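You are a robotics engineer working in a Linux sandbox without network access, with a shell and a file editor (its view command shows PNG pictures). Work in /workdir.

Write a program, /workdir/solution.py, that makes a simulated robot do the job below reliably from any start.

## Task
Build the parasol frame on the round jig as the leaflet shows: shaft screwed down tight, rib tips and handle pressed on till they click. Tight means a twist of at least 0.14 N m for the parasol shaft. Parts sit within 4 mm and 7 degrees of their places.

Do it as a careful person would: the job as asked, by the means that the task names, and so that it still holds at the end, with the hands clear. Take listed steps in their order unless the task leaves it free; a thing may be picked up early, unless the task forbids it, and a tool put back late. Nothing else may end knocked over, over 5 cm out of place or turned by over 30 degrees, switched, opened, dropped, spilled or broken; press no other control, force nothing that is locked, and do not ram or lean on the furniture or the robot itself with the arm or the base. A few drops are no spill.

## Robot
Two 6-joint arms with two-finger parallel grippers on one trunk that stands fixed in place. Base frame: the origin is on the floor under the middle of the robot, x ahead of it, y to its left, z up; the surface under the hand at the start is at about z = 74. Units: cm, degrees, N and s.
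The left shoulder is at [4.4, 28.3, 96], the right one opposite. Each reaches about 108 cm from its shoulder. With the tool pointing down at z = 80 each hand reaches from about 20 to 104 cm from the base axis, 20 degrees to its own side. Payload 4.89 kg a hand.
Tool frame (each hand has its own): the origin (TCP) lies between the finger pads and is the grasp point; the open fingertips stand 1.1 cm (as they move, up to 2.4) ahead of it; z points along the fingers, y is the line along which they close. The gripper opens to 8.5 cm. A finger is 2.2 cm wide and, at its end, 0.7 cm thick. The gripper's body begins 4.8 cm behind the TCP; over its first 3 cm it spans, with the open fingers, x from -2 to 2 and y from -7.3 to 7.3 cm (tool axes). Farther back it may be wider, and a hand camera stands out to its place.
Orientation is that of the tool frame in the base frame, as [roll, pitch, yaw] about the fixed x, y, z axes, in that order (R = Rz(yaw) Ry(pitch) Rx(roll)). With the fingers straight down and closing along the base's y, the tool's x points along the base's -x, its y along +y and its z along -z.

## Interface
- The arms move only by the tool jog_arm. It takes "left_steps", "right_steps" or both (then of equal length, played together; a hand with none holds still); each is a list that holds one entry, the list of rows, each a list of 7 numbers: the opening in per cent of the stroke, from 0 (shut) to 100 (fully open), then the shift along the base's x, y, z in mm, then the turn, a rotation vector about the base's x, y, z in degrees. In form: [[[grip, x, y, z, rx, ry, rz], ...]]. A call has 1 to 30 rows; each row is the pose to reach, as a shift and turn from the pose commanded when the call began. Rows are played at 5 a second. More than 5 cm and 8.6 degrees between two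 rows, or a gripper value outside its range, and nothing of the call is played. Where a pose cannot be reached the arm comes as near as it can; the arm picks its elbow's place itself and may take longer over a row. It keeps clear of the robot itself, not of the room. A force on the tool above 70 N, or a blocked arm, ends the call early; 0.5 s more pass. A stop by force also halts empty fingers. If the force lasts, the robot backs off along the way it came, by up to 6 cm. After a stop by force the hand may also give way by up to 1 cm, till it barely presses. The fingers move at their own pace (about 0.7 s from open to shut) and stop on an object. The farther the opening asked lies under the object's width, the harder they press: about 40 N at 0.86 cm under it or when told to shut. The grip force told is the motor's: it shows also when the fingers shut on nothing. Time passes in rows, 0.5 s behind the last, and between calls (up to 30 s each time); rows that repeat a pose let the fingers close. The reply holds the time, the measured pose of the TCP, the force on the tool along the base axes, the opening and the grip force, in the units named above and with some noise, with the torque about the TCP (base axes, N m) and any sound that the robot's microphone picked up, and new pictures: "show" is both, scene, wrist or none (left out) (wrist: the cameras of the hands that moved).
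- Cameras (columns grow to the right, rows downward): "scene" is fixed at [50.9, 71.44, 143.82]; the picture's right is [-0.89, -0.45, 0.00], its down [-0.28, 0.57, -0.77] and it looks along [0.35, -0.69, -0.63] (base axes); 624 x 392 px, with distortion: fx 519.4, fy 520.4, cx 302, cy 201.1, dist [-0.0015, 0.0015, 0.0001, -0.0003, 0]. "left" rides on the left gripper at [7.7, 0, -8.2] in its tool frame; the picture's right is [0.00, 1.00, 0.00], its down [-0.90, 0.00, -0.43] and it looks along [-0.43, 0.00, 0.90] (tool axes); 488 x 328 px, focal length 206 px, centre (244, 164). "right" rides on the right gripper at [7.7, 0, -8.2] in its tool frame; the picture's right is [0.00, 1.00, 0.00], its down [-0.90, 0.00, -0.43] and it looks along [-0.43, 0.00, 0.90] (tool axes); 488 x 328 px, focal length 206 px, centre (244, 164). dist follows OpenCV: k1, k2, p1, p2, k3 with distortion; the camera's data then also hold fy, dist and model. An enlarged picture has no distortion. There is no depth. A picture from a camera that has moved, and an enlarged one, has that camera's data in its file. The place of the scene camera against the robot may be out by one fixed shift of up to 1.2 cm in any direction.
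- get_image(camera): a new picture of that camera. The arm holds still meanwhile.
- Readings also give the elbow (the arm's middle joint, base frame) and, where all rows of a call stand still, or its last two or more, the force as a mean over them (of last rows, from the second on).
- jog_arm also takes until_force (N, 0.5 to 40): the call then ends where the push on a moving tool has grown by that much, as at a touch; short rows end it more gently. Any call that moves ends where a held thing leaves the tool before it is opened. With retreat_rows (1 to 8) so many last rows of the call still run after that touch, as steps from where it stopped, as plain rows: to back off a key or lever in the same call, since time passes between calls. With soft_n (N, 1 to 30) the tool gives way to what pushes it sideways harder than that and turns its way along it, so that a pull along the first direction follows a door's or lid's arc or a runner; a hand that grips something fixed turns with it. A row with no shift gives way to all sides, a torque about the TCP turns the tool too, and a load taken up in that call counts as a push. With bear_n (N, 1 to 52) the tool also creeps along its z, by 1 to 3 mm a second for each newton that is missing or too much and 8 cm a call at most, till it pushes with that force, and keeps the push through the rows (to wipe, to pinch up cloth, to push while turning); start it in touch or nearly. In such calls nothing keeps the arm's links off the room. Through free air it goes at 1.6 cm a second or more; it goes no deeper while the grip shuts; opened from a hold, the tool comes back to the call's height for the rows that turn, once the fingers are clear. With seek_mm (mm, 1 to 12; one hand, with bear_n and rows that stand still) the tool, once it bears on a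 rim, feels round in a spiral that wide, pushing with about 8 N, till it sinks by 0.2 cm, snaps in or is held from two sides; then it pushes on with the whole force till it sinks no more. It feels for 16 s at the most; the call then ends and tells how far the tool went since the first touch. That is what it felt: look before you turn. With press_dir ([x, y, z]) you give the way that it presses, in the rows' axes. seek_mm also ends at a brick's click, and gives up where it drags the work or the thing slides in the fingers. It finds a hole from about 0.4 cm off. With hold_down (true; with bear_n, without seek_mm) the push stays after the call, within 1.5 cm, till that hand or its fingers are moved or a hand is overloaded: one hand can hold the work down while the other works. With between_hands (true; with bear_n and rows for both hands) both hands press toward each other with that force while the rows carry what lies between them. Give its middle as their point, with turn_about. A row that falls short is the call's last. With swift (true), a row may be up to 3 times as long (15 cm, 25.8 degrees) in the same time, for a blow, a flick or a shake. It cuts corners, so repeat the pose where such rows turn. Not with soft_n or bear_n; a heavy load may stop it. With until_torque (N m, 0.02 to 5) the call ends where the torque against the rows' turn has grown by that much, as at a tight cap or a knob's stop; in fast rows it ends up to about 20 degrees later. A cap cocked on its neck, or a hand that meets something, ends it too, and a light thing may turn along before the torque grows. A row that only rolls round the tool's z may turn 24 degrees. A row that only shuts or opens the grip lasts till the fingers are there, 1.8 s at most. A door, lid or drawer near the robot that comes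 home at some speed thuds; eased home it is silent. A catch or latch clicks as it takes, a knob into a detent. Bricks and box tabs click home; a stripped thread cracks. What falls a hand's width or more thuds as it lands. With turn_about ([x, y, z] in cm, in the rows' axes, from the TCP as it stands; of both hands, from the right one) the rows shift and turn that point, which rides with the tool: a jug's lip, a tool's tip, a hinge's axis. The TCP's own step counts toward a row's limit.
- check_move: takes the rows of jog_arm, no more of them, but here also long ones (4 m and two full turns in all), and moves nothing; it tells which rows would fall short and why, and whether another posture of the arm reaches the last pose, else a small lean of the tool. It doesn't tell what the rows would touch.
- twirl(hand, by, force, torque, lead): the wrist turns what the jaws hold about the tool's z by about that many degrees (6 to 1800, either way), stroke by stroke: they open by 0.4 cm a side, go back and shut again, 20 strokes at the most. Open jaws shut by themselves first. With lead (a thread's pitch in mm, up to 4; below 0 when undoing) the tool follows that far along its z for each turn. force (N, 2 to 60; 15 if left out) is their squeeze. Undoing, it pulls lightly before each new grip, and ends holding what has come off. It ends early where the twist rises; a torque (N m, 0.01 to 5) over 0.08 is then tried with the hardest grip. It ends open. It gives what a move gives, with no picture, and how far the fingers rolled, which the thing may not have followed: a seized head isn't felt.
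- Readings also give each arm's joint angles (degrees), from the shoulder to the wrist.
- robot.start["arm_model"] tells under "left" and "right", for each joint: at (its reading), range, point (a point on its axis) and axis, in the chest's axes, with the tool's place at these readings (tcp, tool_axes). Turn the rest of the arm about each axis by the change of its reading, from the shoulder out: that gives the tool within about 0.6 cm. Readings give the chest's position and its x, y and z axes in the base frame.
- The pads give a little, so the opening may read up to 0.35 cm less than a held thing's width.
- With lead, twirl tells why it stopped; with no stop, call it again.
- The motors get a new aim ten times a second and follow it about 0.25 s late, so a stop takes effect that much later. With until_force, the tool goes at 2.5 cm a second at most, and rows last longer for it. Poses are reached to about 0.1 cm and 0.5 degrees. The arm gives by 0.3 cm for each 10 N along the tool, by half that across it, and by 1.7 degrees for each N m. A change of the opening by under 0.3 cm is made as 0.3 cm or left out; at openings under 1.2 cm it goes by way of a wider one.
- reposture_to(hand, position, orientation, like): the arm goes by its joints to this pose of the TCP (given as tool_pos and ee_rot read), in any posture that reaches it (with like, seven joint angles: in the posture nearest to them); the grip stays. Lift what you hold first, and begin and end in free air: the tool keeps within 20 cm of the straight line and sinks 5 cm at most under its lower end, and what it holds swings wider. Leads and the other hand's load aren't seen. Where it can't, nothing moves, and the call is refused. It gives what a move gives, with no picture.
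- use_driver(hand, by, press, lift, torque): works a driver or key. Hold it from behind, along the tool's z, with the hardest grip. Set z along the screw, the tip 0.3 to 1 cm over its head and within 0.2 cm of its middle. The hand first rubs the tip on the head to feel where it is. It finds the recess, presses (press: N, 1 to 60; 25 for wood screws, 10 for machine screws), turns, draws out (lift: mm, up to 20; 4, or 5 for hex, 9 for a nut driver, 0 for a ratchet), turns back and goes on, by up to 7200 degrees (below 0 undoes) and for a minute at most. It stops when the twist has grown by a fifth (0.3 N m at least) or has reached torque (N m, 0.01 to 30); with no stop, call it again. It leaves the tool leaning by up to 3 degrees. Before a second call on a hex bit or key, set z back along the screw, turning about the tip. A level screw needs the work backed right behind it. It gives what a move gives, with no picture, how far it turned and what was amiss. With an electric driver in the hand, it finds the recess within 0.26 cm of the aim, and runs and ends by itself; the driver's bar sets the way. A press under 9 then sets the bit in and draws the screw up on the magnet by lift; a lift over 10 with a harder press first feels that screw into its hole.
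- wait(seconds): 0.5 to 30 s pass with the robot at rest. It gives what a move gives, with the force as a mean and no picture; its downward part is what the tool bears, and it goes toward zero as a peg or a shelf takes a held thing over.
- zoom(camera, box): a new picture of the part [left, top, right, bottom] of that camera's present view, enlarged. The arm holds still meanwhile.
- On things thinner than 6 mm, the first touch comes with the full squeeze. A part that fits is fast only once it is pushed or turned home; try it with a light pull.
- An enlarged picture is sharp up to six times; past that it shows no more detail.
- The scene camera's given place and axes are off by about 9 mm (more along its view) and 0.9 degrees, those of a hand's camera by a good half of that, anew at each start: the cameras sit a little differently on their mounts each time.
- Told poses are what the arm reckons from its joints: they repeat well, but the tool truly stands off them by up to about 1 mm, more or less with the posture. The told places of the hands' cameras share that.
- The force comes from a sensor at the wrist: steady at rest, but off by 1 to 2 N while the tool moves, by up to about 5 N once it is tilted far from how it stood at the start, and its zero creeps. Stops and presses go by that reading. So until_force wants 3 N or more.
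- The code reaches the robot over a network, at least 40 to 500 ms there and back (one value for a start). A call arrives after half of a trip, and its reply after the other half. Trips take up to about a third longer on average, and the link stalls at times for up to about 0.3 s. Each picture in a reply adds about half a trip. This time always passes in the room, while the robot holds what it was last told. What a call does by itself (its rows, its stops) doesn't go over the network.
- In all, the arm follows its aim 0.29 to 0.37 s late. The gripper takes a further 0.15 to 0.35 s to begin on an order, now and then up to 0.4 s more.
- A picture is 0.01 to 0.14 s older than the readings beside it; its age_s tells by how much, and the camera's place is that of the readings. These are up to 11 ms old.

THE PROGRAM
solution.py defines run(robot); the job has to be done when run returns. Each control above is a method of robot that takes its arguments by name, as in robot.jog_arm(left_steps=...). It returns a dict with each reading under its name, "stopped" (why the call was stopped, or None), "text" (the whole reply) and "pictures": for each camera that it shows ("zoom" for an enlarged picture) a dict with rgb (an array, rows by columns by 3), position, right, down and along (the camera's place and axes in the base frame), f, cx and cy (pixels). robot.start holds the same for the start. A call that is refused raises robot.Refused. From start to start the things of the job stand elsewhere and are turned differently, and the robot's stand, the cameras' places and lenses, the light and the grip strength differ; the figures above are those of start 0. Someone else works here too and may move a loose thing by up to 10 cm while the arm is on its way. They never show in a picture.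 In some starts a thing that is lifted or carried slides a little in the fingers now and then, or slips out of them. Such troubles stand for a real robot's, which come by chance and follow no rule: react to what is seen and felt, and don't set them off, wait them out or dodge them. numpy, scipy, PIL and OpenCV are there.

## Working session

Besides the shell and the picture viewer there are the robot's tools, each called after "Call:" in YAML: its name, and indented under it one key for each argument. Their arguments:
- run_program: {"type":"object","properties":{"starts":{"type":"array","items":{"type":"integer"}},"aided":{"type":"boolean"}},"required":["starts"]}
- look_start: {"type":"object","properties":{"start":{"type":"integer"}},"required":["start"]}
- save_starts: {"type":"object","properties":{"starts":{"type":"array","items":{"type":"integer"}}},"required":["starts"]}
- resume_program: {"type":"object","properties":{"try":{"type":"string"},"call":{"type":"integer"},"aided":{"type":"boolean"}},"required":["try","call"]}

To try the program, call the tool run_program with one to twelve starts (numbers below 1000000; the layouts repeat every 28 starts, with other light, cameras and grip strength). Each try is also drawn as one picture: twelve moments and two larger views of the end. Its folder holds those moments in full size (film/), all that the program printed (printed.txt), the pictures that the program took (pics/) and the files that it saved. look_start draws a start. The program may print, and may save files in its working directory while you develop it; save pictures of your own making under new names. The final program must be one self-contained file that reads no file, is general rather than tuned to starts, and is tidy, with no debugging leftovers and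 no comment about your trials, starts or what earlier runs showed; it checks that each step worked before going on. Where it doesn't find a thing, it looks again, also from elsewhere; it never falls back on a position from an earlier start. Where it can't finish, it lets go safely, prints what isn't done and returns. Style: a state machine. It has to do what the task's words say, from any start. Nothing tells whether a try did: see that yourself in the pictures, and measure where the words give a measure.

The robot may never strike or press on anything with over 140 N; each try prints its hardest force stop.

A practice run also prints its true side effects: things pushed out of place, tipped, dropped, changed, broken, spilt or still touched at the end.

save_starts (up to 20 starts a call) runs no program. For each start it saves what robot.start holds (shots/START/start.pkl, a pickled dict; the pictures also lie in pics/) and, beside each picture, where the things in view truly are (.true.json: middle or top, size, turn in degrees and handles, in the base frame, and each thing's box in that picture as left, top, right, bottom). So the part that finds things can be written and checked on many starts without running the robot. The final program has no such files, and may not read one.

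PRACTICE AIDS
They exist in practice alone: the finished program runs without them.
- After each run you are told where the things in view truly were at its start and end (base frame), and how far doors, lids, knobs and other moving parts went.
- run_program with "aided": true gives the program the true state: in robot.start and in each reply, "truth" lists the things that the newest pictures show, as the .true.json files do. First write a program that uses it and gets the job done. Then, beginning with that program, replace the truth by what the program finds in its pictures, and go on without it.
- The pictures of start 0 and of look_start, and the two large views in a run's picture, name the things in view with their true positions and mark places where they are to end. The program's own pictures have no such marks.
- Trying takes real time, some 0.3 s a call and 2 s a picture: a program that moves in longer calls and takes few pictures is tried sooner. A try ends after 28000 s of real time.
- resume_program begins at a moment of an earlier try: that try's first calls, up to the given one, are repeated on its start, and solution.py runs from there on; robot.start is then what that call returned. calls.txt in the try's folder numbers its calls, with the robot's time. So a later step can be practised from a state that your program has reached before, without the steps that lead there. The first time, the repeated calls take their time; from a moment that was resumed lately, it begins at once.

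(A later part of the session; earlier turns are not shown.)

Call:
run_program:
  starts: [28,29,30,32,33,34,35,36,37,38,39,41]
  aided: true

```text
start 28: the program ran to its end; ended at 1108 s after 422 calls; force stops 0; side effects: none; picture: runs/019_start28/film.png
truly, at the start (base frame, cm): red crown middle [67.4, -12.4, 76.8], turned -132.0 degrees; parasol rib middle [82.2, 34.0, 78.2], turned -19.0 degrees; parasol rib middle [81.2, 31.0, 78.2], turned -19.0 degrees; parasol rib middle [80.2, 28.1, 78.2], turned -19.0 degrees; parasol rib middle [79.2, 25.2, 78.2], turned -19.0 degrees; parasol rib middle [78.2, 22.2, 78.2], turned -19.0 degrees; parasol rib middle [77.2, 19.3, 78.2], turned -19.0 degrees; keeper disc middle [97.6, -43.8, 74.4], turned -157.0 degrees; red runner middle [94.3, -7.9, 75.6], turned 33.0 degrees; red rib tip middle [67.8, -24.3, 75.2], turned -87.0 degrees; red rib tip middle [67.9, -27.4, 75.2], turned -87.0 degrees; red rib tip middle [68.1, -30.5, 75.2], turned -87.0 degrees; red rib tip middle [68.3, -33.6, 75.2], turned -87.0 degrees; red rib tip middle [68.4, -36.7, 75.2], turned -87.0 degrees; red rib tip middle [68.6, -39.8, 75.2], turned -87.0 degrees; parasol shaft middle [75.8, -25.2, 81.9], turned -91.0 degrees
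truly, at the end (base frame, cm): red crown middle [82.2, 1.0, 78.4], turned 150.0 degrees; parasol rib middle [82.2, 34.0, 78.2], turned -19.0 degrees; parasol rib middle [81.2, 31.0, 78.2], turned -19.0 degrees; parasol rib middle [80.2, 28.1, 78.2], turned -19.0 degrees; parasol rib middle [79.2, 25.2, 78.2], turned -19.0 degrees; parasol rib middle [92.7, 1.5, 75.4], turned -127.0 degrees; parasol rib middle [77.2, 19.3, 78.2], turned -19.0 degrees; keeper disc middle [97.6, -43.8, 74.4], turned -157.0 degrees; red runner middle [94.3, -7.9, 75.6], turned 33.0 degrees; red rib tip middle [67.8, -24.3, 75.2], turned -87.0 degrees; red rib tip middle [67.9, -27.4, 75.2], turned -87.0 degrees; red rib tip middle [68.1, -30.5, 75.2], turned -87.0 degrees; red rib tip middle [68.3, -33.6, 75.2], turned -87.0 degrees; red rib tip middle [68.4, -36.7, 75.2], turned -87.0 degrees; red rib tip middle [68.6, -39.8, 75.2], turned -87.0 degrees; parasol shaft middle [75.8, -25.2, 81.9], turned -91.0 degrees
inject rib [91.  1. 87.] 115
INSERT: injected
PLAN: a rib is not in sight
PICK: the rib is not where it was seen
PLAN: no grasp brings the rib to its place
PLAN: no grasp brings the rib to its place
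PLAN: no grasp brings the rib to its place
PLAN: no grasp brings the rib to its place
PLAN: no grasp brings the rib to its place
Not done: rib, rib, rib, rib, rib, rib, keeper disc, shaft, runner, handle, rib tip, rib tip, rib tip, rib tip, rib tip, rib tip, tightening the shaft
t 1107.7 calls 422 cpu 261

start 29: the program ran to its end; ended at 2296 s after 865 calls; force stops 0; side effects: none; picture: runs/019_start29/film.png
truly, at the start (base frame, cm): red crown middle [77.2, -28.9, 76.8], turned 161.0 degrees; parasol rib middle [86.8, 40.6, 78.2], turned 0.0 degrees; parasol rib middle [86.8, 37.5, 78.2], turned 0.0 degrees; parasol rib middle [86.8, 34.4, 78.2], turned 0.0 degrees; parasol rib middle [86.8, 31.3, 78.2], turned 0.0 degrees; parasol rib middle [86.8, 28.2, 78.2], turned 0.0 degrees; parasol rib middle [86.8, 25.1, 78.2], turned 0.0 degrees; keeper disc middle [66.3, -52.6, 74.4], turned -8.0 degrees; red runner middle [84.2, -18.7, 75.6], turned 24.0 degrees; red rib tip middle [68.2, -30.5, 75.2], turned -98.0 degrees; red rib tip middle [67.8, -33.6, 75.2], turned -98.0 degrees; red rib tip middle [67.4, -36.6, 75.2], turned -98.0 degrees; red rib tip middle [66.9, -39.7, 75.2], turned -98.0 degrees; red rib tip middle [66.5, -42.8, 75.2], turned -98.0 degrees; red rib tip middle [66.0, -45.8, 75.2], turned -98.0 degrees; parasol shaft middle [93.2, -41.5, 81.9], turned -78.0 degrees
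truly, at the end (base frame, cm): red crown middle [82.2, -4.0, 78.4], turned 30.0 degrees; parasol rib middle [73.7, 0.8, 80.7], turned 151.0 degrees; parasol rib middle [82.2, 5.8, 80.7], turned 90.0 degrees; parasol rib middle [82.2, -13.8, 80.7], turned -90.0 degrees; parasol rib middle [73.7, -8.8, 80.7], turned -150.0 degrees; parasol rib middle [90.7, 1.0, 80.7], turned 30.0 degrees; parasol rib middle [90.7, -9.0, 80.7], turned -30.0 degrees; keeper disc middle [82.2, -4.1, 79.5], turned -4.0 degrees; red runner middle [82.3, -4.0, 85.5], turned -73.0 degrees; red rib tip middle [82.1, 14.5, 82.8], turned 0.0 degrees; red rib tip middle [82.3, -22.5, 82.8], turned 149.0 degrees; red rib tip middle [98.2, -13.4, 82.8], turned -109.0 degrees; red rib tip middle [98.3, 5.4, 82.8], turned -72.0 degrees; red rib tip middle [66.1, -13.2, 82.7], turned 119.0 degrees; red rib tip middle [66.1, 5.1, 82.7], turned 61.0 degrees; parasol shaft middle [82.2, -4.0, 87.4], turned 155.0 degrees
inject rib [85. -5. 86.] 176
INSERT: injected
CHECK: the rib is not seen in its place
inject rib tip [ 71. -32.  79.] 643
SET_DOWN: injected
The parasol frame is built.
t 2296.3 calls 865 cpu 284

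start 30: the program did not end by itself; ended at 308 s after 114 calls; force stops 0; side effects: none; picture: runs/019_start30/film.png
truly, at the start (base frame, cm): red crown middle [71.6, -26.0, 76.8], turned 68.0 degrees; parasol rib middle [79.3, 31.9, 78.2], turned 23.0 degrees; parasol rib middle [80.5, 29.1, 78.2], turned 23.0 degrees; parasol rib middle [81.7, 26.2, 78.2], turned 23.0 degrees; parasol rib middle [82.9, 23.4, 78.2], turned 23.0 degrees; parasol rib middle [84.2, 20.5, 78.2], turned 23.0 degrees; parasol rib middle [85.4, 17.7, 78.2], turned 23.0 degrees; keeper disc middle [90.2, -28.2, 74.4], turned 21.0 degrees; red runner middle [86.2, -55.5, 75.6], turned -154.0 degrees; red rib tip middle [72.8, -37.6, 75.2], turned -74.0 degrees; red rib tip middle [73.6, -40.5, 75.2], turned -74.0 degrees; red rib tip middle [74.5, -43.5, 75.2], turned -74.0 degrees; red rib tip middle [75.4, -46.5, 75.2], turned -74.0 degrees; red rib tip middle [76.2, -49.5, 75.2], turned -74.0 degrees; red rib tip middle [77.1, -52.4, 75.2], turned -74.0 degrees; parasol shaft middle [96.6, -46.4, 81.9], turned -109.0 degrees
truly, at the end (base frame, cm): red crown middle [71.6, -26.0, 76.8], turned 68.0 degrees; parasol rib middle [79.3, 31.9, 78.2], turned 23.0 degrees; parasol rib middle [80.5, 29.1, 78.2], turned 23.0 degrees; parasol rib middle [81.7, 26.2, 78.2], turned 23.0 degrees; parasol rib middle [82.9, 23.4, 78.2], turned 23.0 degrees; parasol rib middle [84.2, 20.5, 78.2], turned 23.0 degrees; parasol rib middle [85.4, 17.7, 78.2], turned 23.0 degrees; keeper disc middle [90.2, -28.2, 74.4], turned 21.0 degrees; red runner middle [86.2, -55.5, 75.6], turned -154.0 degrees; red rib tip middle [72.8, -37.6, 75.2], turned -74.0 degrees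; red rib tip middle [73.6, -40.5, 75.2], turned -74.0 degrees; red rib tip middle [74.5, -43.5, 75.2], turned -74.0 degrees; red rib tip middle [75.4, -46.5, 75.2], turned -74.0 degrees; red rib tip middle [76.2, -49.5, 75.2], turned -74.0 degrees; red rib tip middle [77.1, -52.4, 75.2], turned -74.0 degrees; parasol shaft middle [96.6, -46.4, 81.9], turned -109.0 degrees

start 32: the program ran to its end; ended at 2021 s after 759 calls; force stops 0; side effects: none; picture: runs/019_start32/film.png
truly, at the start (base frame, cm): red crown middle [77.0, -16.3, 76.8], turned -26.0 degrees; parasol rib middle [93.2, 30.0, 78.2], turned -29.0 degrees; parasol rib middle [91.7, 27.2, 78.2], turned -29.0 degrees; parasol rib middle [90.3, 24.5, 78.2], turned -29.0 degrees; parasol rib middle [88.8, 21.8, 78.2], turned -29.0 degrees; parasol rib middle [87.3, 19.1, 78.2], turned -29.0 degrees; parasol rib middle [85.8, 16.3, 78.2], turned -29.0 degrees; keeper disc middle [96.1, -53.1, 74.4], turned -15.0 degrees; red runner middle [74.1, -51.9, 75.6], turned 167.0 degrees; red rib tip middle [81.4, -26.6, 75.2], turned -82.0 degrees; red rib tip middle [81.8, -29.6, 75.2], turned -82.0 degrees; red rib tip middle [82.3, -32.7, 75.2], turned -82.0 degrees; red rib tip middle [82.7, -35.8, 75.2], turned -82.0 degrees; red rib tip middle [83.2, -38.8, 75.2], turned -82.0 degrees; red rib tip middle [83.6, -41.9, 75.2], turned -82.0 degrees; parasol shaft middle [101.4, -40.5, 81.9], turned -93.0 degrees
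truly, at the end (base frame, cm): red crown middle [92.2, -4.0, 78.4], turned 90.0 degrees; parasol rib middle [92.2, -13.8, 80.7], turned -90.0 degrees; parasol rib middle [83.7, -8.9, 80.7], turned -150.0 degrees; parasol rib middle [92.2, 5.8, 80.7], turned 90.0 degrees; parasol rib middle [83.7, 0.9, 80.7], turned 150.0 degrees; parasol rib middle [100.7, 0.9, 80.7], turned 30.0 degrees; parasol rib middle [100.7, -8.8, 80.7], turned -30.0 degrees; keeper disc middle [92.1, -3.9, 79.5], turned 48.0 degrees; red runner middle [92.1, -4.0, 85.5], turned -138.0 degrees; red rib tip middle [92.3, 14.6, 82.8], turned 0.0 degrees; red rib tip middle [108.3, -13.2, 82.7], turned -100.0 degrees; red rib tip middle [76.2, -13.3, 82.8], turned 132.0 degrees; red rib tip middle [92.2, -22.6, 82.8], turned -158.0 degrees; red rib tip middle [76.1, 5.3, 82.8], turned 60.0 degrees; red rib tip middle [108.3, 5.2, 82.8], turned -66.0 degrees; parasol shaft middle [92.2, -4.0, 87.4], turned -148.0 degrees
PICK: the keeper disc is not where it was seen
The parasol frame is built.
t 2020.8 calls 759 cpu 199

start 33: the program ran to its end; ended at 3091 s after 1157 calls; force stops 0; side effects: none; picture: runs/019_start33/film.png
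truly, at the start (base frame, cm): red crown middle [72.1, -56.0, 76.8], turned -95.0 degrees; parasol rib middle [71.5, 26.3, 78.2], turned 9.0 degrees; parasol rib middle [72.0, 23.2, 78.2], turned 9.0 degrees; parasol rib middle [72.5, 20.2, 78.2], turned 9.0 degrees; parasol rib middle [73.1, 17.1, 78.2], turned 9.0 degrees; parasol rib middle [73.6, 14.1, 78.2], turned 9.0 degrees; parasol rib middle [74.1, 11.0, 78.2], turned 9.0 degrees; keeper disc middle [85.3, -30.5, 74.4], turned -158.0 degrees; red runner middle [91.7, -22.6, 75.6], turned -44.0 degrees; red rib tip middle [70.3, -31.0, 75.2], turned -87.0 degrees; red rib tip middle [70.5, -34.1, 75.2], turned -87.0 degrees; red rib tip middle [70.6, -37.2, 75.2], turned -87.0 degrees; red rib tip middle [70.8, -40.3, 75.2], turned -87.0 degrees; red rib tip middle [70.9, -43.4, 75.2], turned -87.0 degrees; red rib tip middle [71.1, -46.5, 75.2], turned -87.0 degrees; parasol shaft middle [86.1, -51.3, 81.9], turned -62.0 degrees
truly, at the end (base frame, cm): red crown middle [82.2, -9.0, 78.4], turned -30.0 degrees; parasol rib middle [73.8, -13.9, 80.7], turned -150.0 degrees; parasol rib middle [82.2, 0.8, 80.7], turned 90.0 degrees; parasol rib middle [90.7, -4.1, 80.7], turned 30.0 degrees; parasol rib middle [73.8, -4.1, 80.7], turned 150.0 degrees; parasol rib middle [90.7, -13.9, 80.7], turned -30.0 degrees; parasol rib middle [82.2, -18.8, 80.7], turned -90.0 degrees; keeper disc middle [82.2, -9.0, 79.5], turned 8.0 degrees; red runner middle [82.2, -9.0, 85.5], turned 69.0 degrees; red rib tip middle [66.2, -18.3, 82.7], turned 22.0 degrees; red rib tip middle [98.3, -18.3, 82.8], turned -114.0 degrees; red rib tip middle [82.1, 9.6, 82.8], turned 1.0 degrees; red rib tip middle [82.2, -27.5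, 82.8], turned -96.0 degrees; red rib tip middle [66.1, 0.2, 82.8], turned 60.0 degrees; red rib tip middle [98.3, 0.3, 82.8], turned 27.0 degrees; parasol shaft middle [82.2, -9.0, 87.4], turned 93.0 degrees
PICK: the crown is not where it was seen
PICK: the rib has left the fingers
inject rib [76. 10. 87.] 321
INSERT: injected
CHECK: the rib is not seen in its place
SET_DOWN: the right arm stopped on its way: stopped in row 13 (right hand): the held thing left the tool; the commanded pose is now the measured one
SET_DOWN: the right arm stopped on its way: stopped in row 7 (right hand): the held thing left the tool; the commanded pose is now the measured one
PLAN: a rib tip is not in sight
inject rib tip [ 75. -37.  80.] 947
INSERT: injected
SET_DOWN: the right arm stopped on its way: stopped in row 6 (right hand): the held thing left the tool; the commanded pose is now the measured one
The parasol frame is built.
t 3091.1 calls 1157 cpu 364

start 34: the simulator could not run this start; take another

start 35: the simulator could not run this start; take another

start 36: the program ran to its end; ended at 2551 s after 902 calls; force stops 0; side effects: none; picture: runs/019_start36/film.png
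truly, at the start (base frame, cm): red crown middle [81.9, -21.5, 76.8], turned -141.0 degrees; parasol rib middle [88.0, 41.5, 78.2], turned -16.0 degrees; parasol rib middle [87.2, 38.5, 78.2], turned -16.0 degrees; parasol rib middle [86.3, 35.6, 78.2], turned -16.0 degrees; parasol rib middle [85.4, 32.6, 78.2], turned -16.0 degrees; parasol rib middle [84.6, 29.6, 78.2], turned -16.0 degrees; parasol rib middle [83.7, 26.6, 78.2], turned -16.0 degrees; keeper disc middle [76.7, -12.3, 74.4], turned -13.0 degrees; red runner middle [90.5, -36.6, 75.6], turned -123.0 degrees; red rib tip middle [73.0, -28.6, 75.2], turned -93.0 degrees; red rib tip middle [72.8, -31.7, 75.2], turned -93.0 degrees; red rib tip middle [72.7, -34.8, 75.2], turned -93.0 degrees; red rib tip middle [72.5, -37.9, 75.2], turned -93.0 degrees; red rib tip middle [72.4, -41.0, 75.2], turned -93.0 degrees; red rib tip middle [72.2, -44.1, 75.2], turned -93.0 degrees; parasol shaft middle [93.3, -26.5, 81.9], turned -83.0 degrees
truly, at the end (base frame, cm): red crown middle [87.2, 1.0, 78.4], turned 90.0 degrees; parasol rib middle [95.7, -3.9, 80.7], turned -30.0 degrees; parasol rib middle [87.2, 10.8, 80.7], turned 90.0 degrees; parasol rib middle [78.7, -3.9, 80.7], turned -150.0 degrees; parasol rib middle [95.7, 5.9, 80.7], turned 30.0 degrees; parasol rib middle [87.3, -8.9, 80.7], turned -90.0 degrees; parasol rib middle [78.7, 5.8, 80.7], turned 150.0 degrees; keeper disc middle [87.1, 1.0, 79.5], turned -108.0 degrees; red runner middle [87.2, 0.9, 85.5], turned -45.0 degrees; red rib tip middle [103.2, 10.3, 82.8], turned -59.0 degrees; red rib tip middle [87.3, -17.6, 82.8], turned -160.0 degrees; red rib tip middle [103.3, -8.2, 82.8], turned -132.0 degrees; red rib tip middle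 [71.2, 10.2, 82.7], turned 60.0 degrees; red rib tip middle [71.2, -8.4, 82.8], turned 121.0 degrees; red rib tip middle [87.1, 19.5, 82.7], turned 1.0 degrees; parasol shaft middle [87.2, 1.0, 87.4], turned -130.0 degrees
inject keeper disc [86. -2. 87.] 266
INSERT: injected
INSERT: the keeper disc does not go in
INSERT: the keeper disc does not go in
inject handle [ 69. -17.  82.] 525
INSERT: injected
The parasol frame is built.
t 2551.2 calls 902 cpu 240

start 37: the program did not end by itself; ended at 613 s after 250 calls; force stops 0; side effects: none; picture: runs/019_start37/film.png
truly, at the start (base frame, cm): red crown middle [83.7, -45.5, 76.8], turned 4.0 degrees; parasol rib middle [97.4, 42.2, 78.2], turned -22.0 degrees; parasol rib middle [96.2, 39.4, 78.2], turned -22.0 degrees; parasol rib middle [95.1, 36.5, 78.2], turned -22.0 degrees; parasol rib middle [94.0, 33.6, 78.2], turned -22.0 degrees; parasol rib middle [92.8, 30.7, 78.2], turned -22.0 degrees; parasol rib middle [91.7, 27.8, 78.2], turned -22.0 degrees; keeper disc middle [94.7, -16.6, 74.4], turned -92.0 degrees; red runner middle [74.3, -11.9, 75.6], turned 90.0 degrees; red rib tip middle [76.1, -26.1, 75.2], turned -98.0 degrees; red rib tip middle [75.7, -29.2, 75.2], turned -98.0 degrees; red rib tip middle [75.3, -32.3, 75.2], turned -98.0 degrees; red rib tip middle [74.8, -35.3, 75.2], turned -98.0 degrees; red rib tip middle [74.4, -38.4, 75.2], turned -98.0 degrees; red rib tip middle [74.0, -41.5, 75.2], turned -98.0 degrees; parasol shaft middle [86.0, -32.1, 81.9], turned -97.0 degrees
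truly, at the end (base frame, cm): red crown middle [87.2, 1.0, 78.4], turned 89.0 degrees; parasol rib middle [87.2, -8.9, 80.7], turned -90.0 degrees; parasol rib middle [95.7, 5.8, 80.7], turned 30.0 degrees; parasol rib middle [95.1, 36.4, 78.2], turned -22.0 degrees; parasol rib middle [95.8, -4.0, 80.7], turned -30.0 degrees; parasol rib middle [84.8, -0.4, 79.6], turned 130.0 degrees; parasol rib middle [87.3, 10.8, 80.7], turned 90.0 degrees; keeper disc middle [94.7, -16.6, 74.4], turned -92.0 degrees; red runner middle [74.3, -11.9, 75.6], turned 90.0 degrees; red rib tip middle [76.1, -26.1, 75.2], turned -98.0 degrees; red rib tip middle [75.7, -29.2, 75.2], turned -98.0 degrees; red rib tip middle [75.3, -32.3, 75.2], turned -98.0 degrees; red rib tip middle [74.8, -35.3, 75.2], turned -98.0 degrees; red rib tip middle [74.4, -38.4, 75.2], turned -98.0 degrees; red rib tip middle [74.0, -41.5, 75.2], turned -98.0 degrees; parasol shaft middle [86.0, -32.1, 81.9], turned -97.0 degrees
inject rib [84.  0. 89.] 201
INSERT: injected

start 38: the program did not end by itself; ended at 426 s after 153 calls; force stops 0; side effects: none; picture: runs/019_start38/film.png
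truly, at the start (base frame, cm): red crown middle [71.7, -57.8, 76.8], turned 110.0 degrees; parasol rib middle [81.7, 33.5, 78.2], turned 24.0 degrees; parasol rib middle [83.0, 30.7, 78.2], turned 24.0 degrees; parasol rib middle [84.2, 27.9, 78.2], turned 24.0 degrees; parasol rib middle [85.5, 25.0, 78.2], turned 24.0 degrees; parasol rib middle [86.7, 22.2, 78.2], turned 24.0 degrees; parasol rib middle [88.0, 19.4, 78.2], turned 24.0 degrees; keeper disc middle [74.6, -47.9, 74.4], turned -108.0 degrees; red runner middle [101.9, -48.6, 75.6], turned 91.0 degrees; red rib tip middle [85.5, -40.4, 75.2], turned -91.0 degrees; red rib tip middle [85.5, -43.5, 75.2], turned -91.0 degrees; red rib tip middle [85.4, -46.6, 75.2], turned -91.0 degrees; red rib tip middle [85.3, -49.7, 75.2], turned -91.0 degrees; red rib tip middle [85.3, -52.8, 75.2], turned -91.0 degrees; red rib tip middle [85.2, -55.9, 75.2], turned -91.0 degrees; parasol shaft middle [106.4, -35.5, 81.9], turned -60.0 degrees
truly, at the end (base frame, cm): red crown middle [75.1, 9.7, 76.2], turned 152.0 degrees; parasol rib middle [81.7, 33.5, 78.2], turned 24.0 degrees; parasol rib middle [83.0, 30.7, 78.2], turned 24.0 degrees; parasol rib middle [84.2, 27.9, 78.2], turned 24.0 degrees; parasol rib middle [85.5, 25.0, 78.2], turned 24.0 degrees; parasol rib middle [86.7, 22.2, 78.2], turned 24.0 degrees; parasol rib middle [88.0, 19.4, 78.2], turned 24.0 degrees; keeper disc middle [74.6, -47.9, 74.4], turned -108.0 degrees; red runner middle [101.9, -48.6, 75.6], turned 91.0 degrees; red rib tip middle [85.5, -40.4, 75.2], turned -91.0 degrees; red rib tip middle [85.5, -43.5, 75.2], turned -91.0 degrees; red rib tip middle [85.4, -46.6, 75.2], turned -91.0 degrees; red rib tip middle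 [85.3, -49.7, 75.2], turned -91.0 degrees; red rib tip middle [85.3, -52.8, 75.2], turned -91.0 degrees; red rib tip middle [85.2, -55.9, 75.2], turned -91.0 degrees; parasol shaft middle [106.4, -35.5, 81.9], turned -60.0 degrees
inject crown [86. -9. 82.] 91
INSERT: injected

start 39: the program ran to its end; ended at 1853 s after 629 calls; force stops 0; side effects: none; picture: runs/019_start39/film.png
truly, at the start (base frame, cm): red crown middle [91.4, -31.1, 76.8], turned 86.0 degrees; parasol rib middle [83.1, 31.1, 78.2], turned -5.0 degrees; parasol rib middle [82.8, 28.0, 78.2], turned -5.0 degrees; parasol rib middle [82.6, 24.9, 78.2], turned -5.0 degrees; parasol rib middle [82.3, 21.8, 78.2], turned -5.0 degrees; parasol rib middle [82.1, 18.7, 78.2], turned -5.0 degrees; parasol rib middle [81.8, 15.6, 78.2], turned -5.0 degrees; keeper disc middle [94.4, -60.4, 74.4], turned -85.0 degrees; red runner middle [88.3, -37.7, 75.6], turned -101.0 degrees; red rib tip middle [79.8, -36.7, 75.2], turned -119.0 degrees; red rib tip middle [78.3, -39.4, 75.2], turned -119.0 degrees; red rib tip middle [76.8, -42.1, 75.2], turned -119.0 degrees; red rib tip middle [75.3, -44.8, 75.2], turned -119.0 degrees; red rib tip middle [73.7, -47.5, 75.2], turned -119.0 degrees; red rib tip middle [72.2, -50.2, 75.2], turned -119.0 degrees; parasol shaft middle [105.5, -49.9, 81.9], turned -80.0 degrees
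truly, at the end (base frame, cm): red crown middle [87.2, -14.0, 78.4], turned -90.0 degrees; parasol rib middle [95.7, -18.9, 80.7], turned -30.0 degrees; parasol rib middle [87.2, -4.1, 80.7], turned 90.0 degrees; parasol rib middle [95.7, -9.0, 80.7], turned 30.0 degrees; parasol rib middle [87.3, -23.8, 80.7], turned -108.0 degrees; parasol rib middle [78.7, -9.0, 80.7], turned 150.0 degrees; parasol rib middle [78.6, -19.0, 80.7], turned -150.0 degrees; keeper disc middle [88.3, -23.0, 77.4], turned 108.0 degrees; red runner middle [88.3, -37.7, 75.6], turned -101.0 degrees; red rib tip middle [79.8, -36.7, 75.2], turned -119.0 degrees; red rib tip middle [78.3, -39.4, 75.2], turned -119.0 degrees; red rib tip middle [76.8, -42.1, 75.2], turned -119.0 degrees; red rib tip middle [75.3, -44.8, 75.2], turned -119.0 degrees; red rib tip middle [73.7, -47.5, 75.2], turned -119.0 degrees; red rib tip middle [72.2, -50.2, 75.2], turned -119.0 degrees; parasol shaft middle [105.5, -49.9, 81.9], turned -80.0 degrees
PICK: the rib has left the fingers
inject keeper disc [ 91. -21.  86.] 325
INSERT: injected
PLAN: a keeper disc is not in sight
PLAN: a keeper disc is not in sight
PLAN: a keeper disc is not in sight
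PLAN: no grasp brings the keeper disc to its place
PLAN: a keeper disc is not in sight
PLAN: no grasp brings the keeper disc to its place
PLAN: a keeper disc is not in sight
Not done: keeper disc, shaft, runner, handle, rib tip, rib tip, rib tip, rib tip, rib tip, rib tip, tightening the shaft
t 1852.4 calls 629 cpu 302

start 41: the program ran to its end; ended at 2489 s after 830 calls; force stops 0; side effects: none; picture: runs/019_start41/film.png
truly, at the start (base frame, cm): red crown middle [91.8, -29.9, 76.8], turned 100.0 degrees; parasol rib middle [83.3, 33.5, 78.2], turned -4.0 degrees; parasol rib middle [83.1, 30.4, 78.2], turned -4.0 degrees; parasol rib middle [82.9, 27.3, 78.2], turned -4.0 degrees; parasol rib middle [82.7, 24.3, 78.2], turned -4.0 degrees; parasol rib middle [82.5, 21.2, 78.2], turned -4.0 degrees; parasol rib middle [82.3, 18.1, 78.2], turned -4.0 degrees; keeper disc middle [79.6, -25.4, 74.4], turned 106.0 degrees; red runner middle [87.8, -22.9, 75.6], turned -121.0 degrees; red rib tip middle [71.8, -26.9, 75.2], turned -90.0 degrees; red rib tip middle [71.8, -30.0, 75.2], turned -90.0 degrees; red rib tip middle [71.8, -33.1, 75.2], turned -90.0 degrees; red rib tip middle [71.8, -36.2, 75.2], turned -90.0 degrees; red rib tip middle [71.9, -39.3, 75.2], turned -90.0 degrees; red rib tip middle [71.9, -42.4, 75.2], turned -90.0 degrees; parasol shaft middle [102.5, -26.0, 81.9], turned -121.0 degrees
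truly, at the end (base frame, cm): red crown middle [87.2, 1.0, 78.4], turned 150.0 degrees; parasol rib middle [95.7, -3.9, 80.7], turned -30.0 degrees; parasol rib middle [78.8, -3.9, 80.7], turned -150.0 degrees; parasol rib middle [87.2, -8.8, 80.7], turned -90.0 degrees; parasol rib middle [87.2, 10.8, 80.7], turned 91.0 degrees; parasol rib middle [78.8, 5.9, 80.7], turned 150.0 degrees; parasol rib middle [95.7, 5.9, 80.7], turned 30.0 degrees; keeper disc middle [87.2, 1.0, 79.5], turned -45.0 degrees; red runner middle [87.3, 1.0, 85.5], turned -144.0 degrees; red rib tip middle [87.2, -17.6, 82.8], turned 160.0 degrees; red rib tip middle [103.3, 10.3, 82.8], turned -72.0 degrees; red rib tip middle [103.3, -8.3, 82.8], turned -99.0 degrees; red rib tip middle [71.2, -8.2, 82.7], turned 119.0 degrees; red rib tip middle [87.1, 19.5, 82.8], turned 1.0 degrees; red rib tip middle [71.1, 10.2, 82.7], turned 60.0 degrees; parasol shaft middle [87.2, 1.0, 87.4], turned -52.0 degrees
inject rib [89. 26. 85.] 214
INSERT: injected
inject rib tip [ 80. -21.  80.] 607
INSERT: injected
The parasol frame is built.
t 2488.3 calls 830 cpu 238
```

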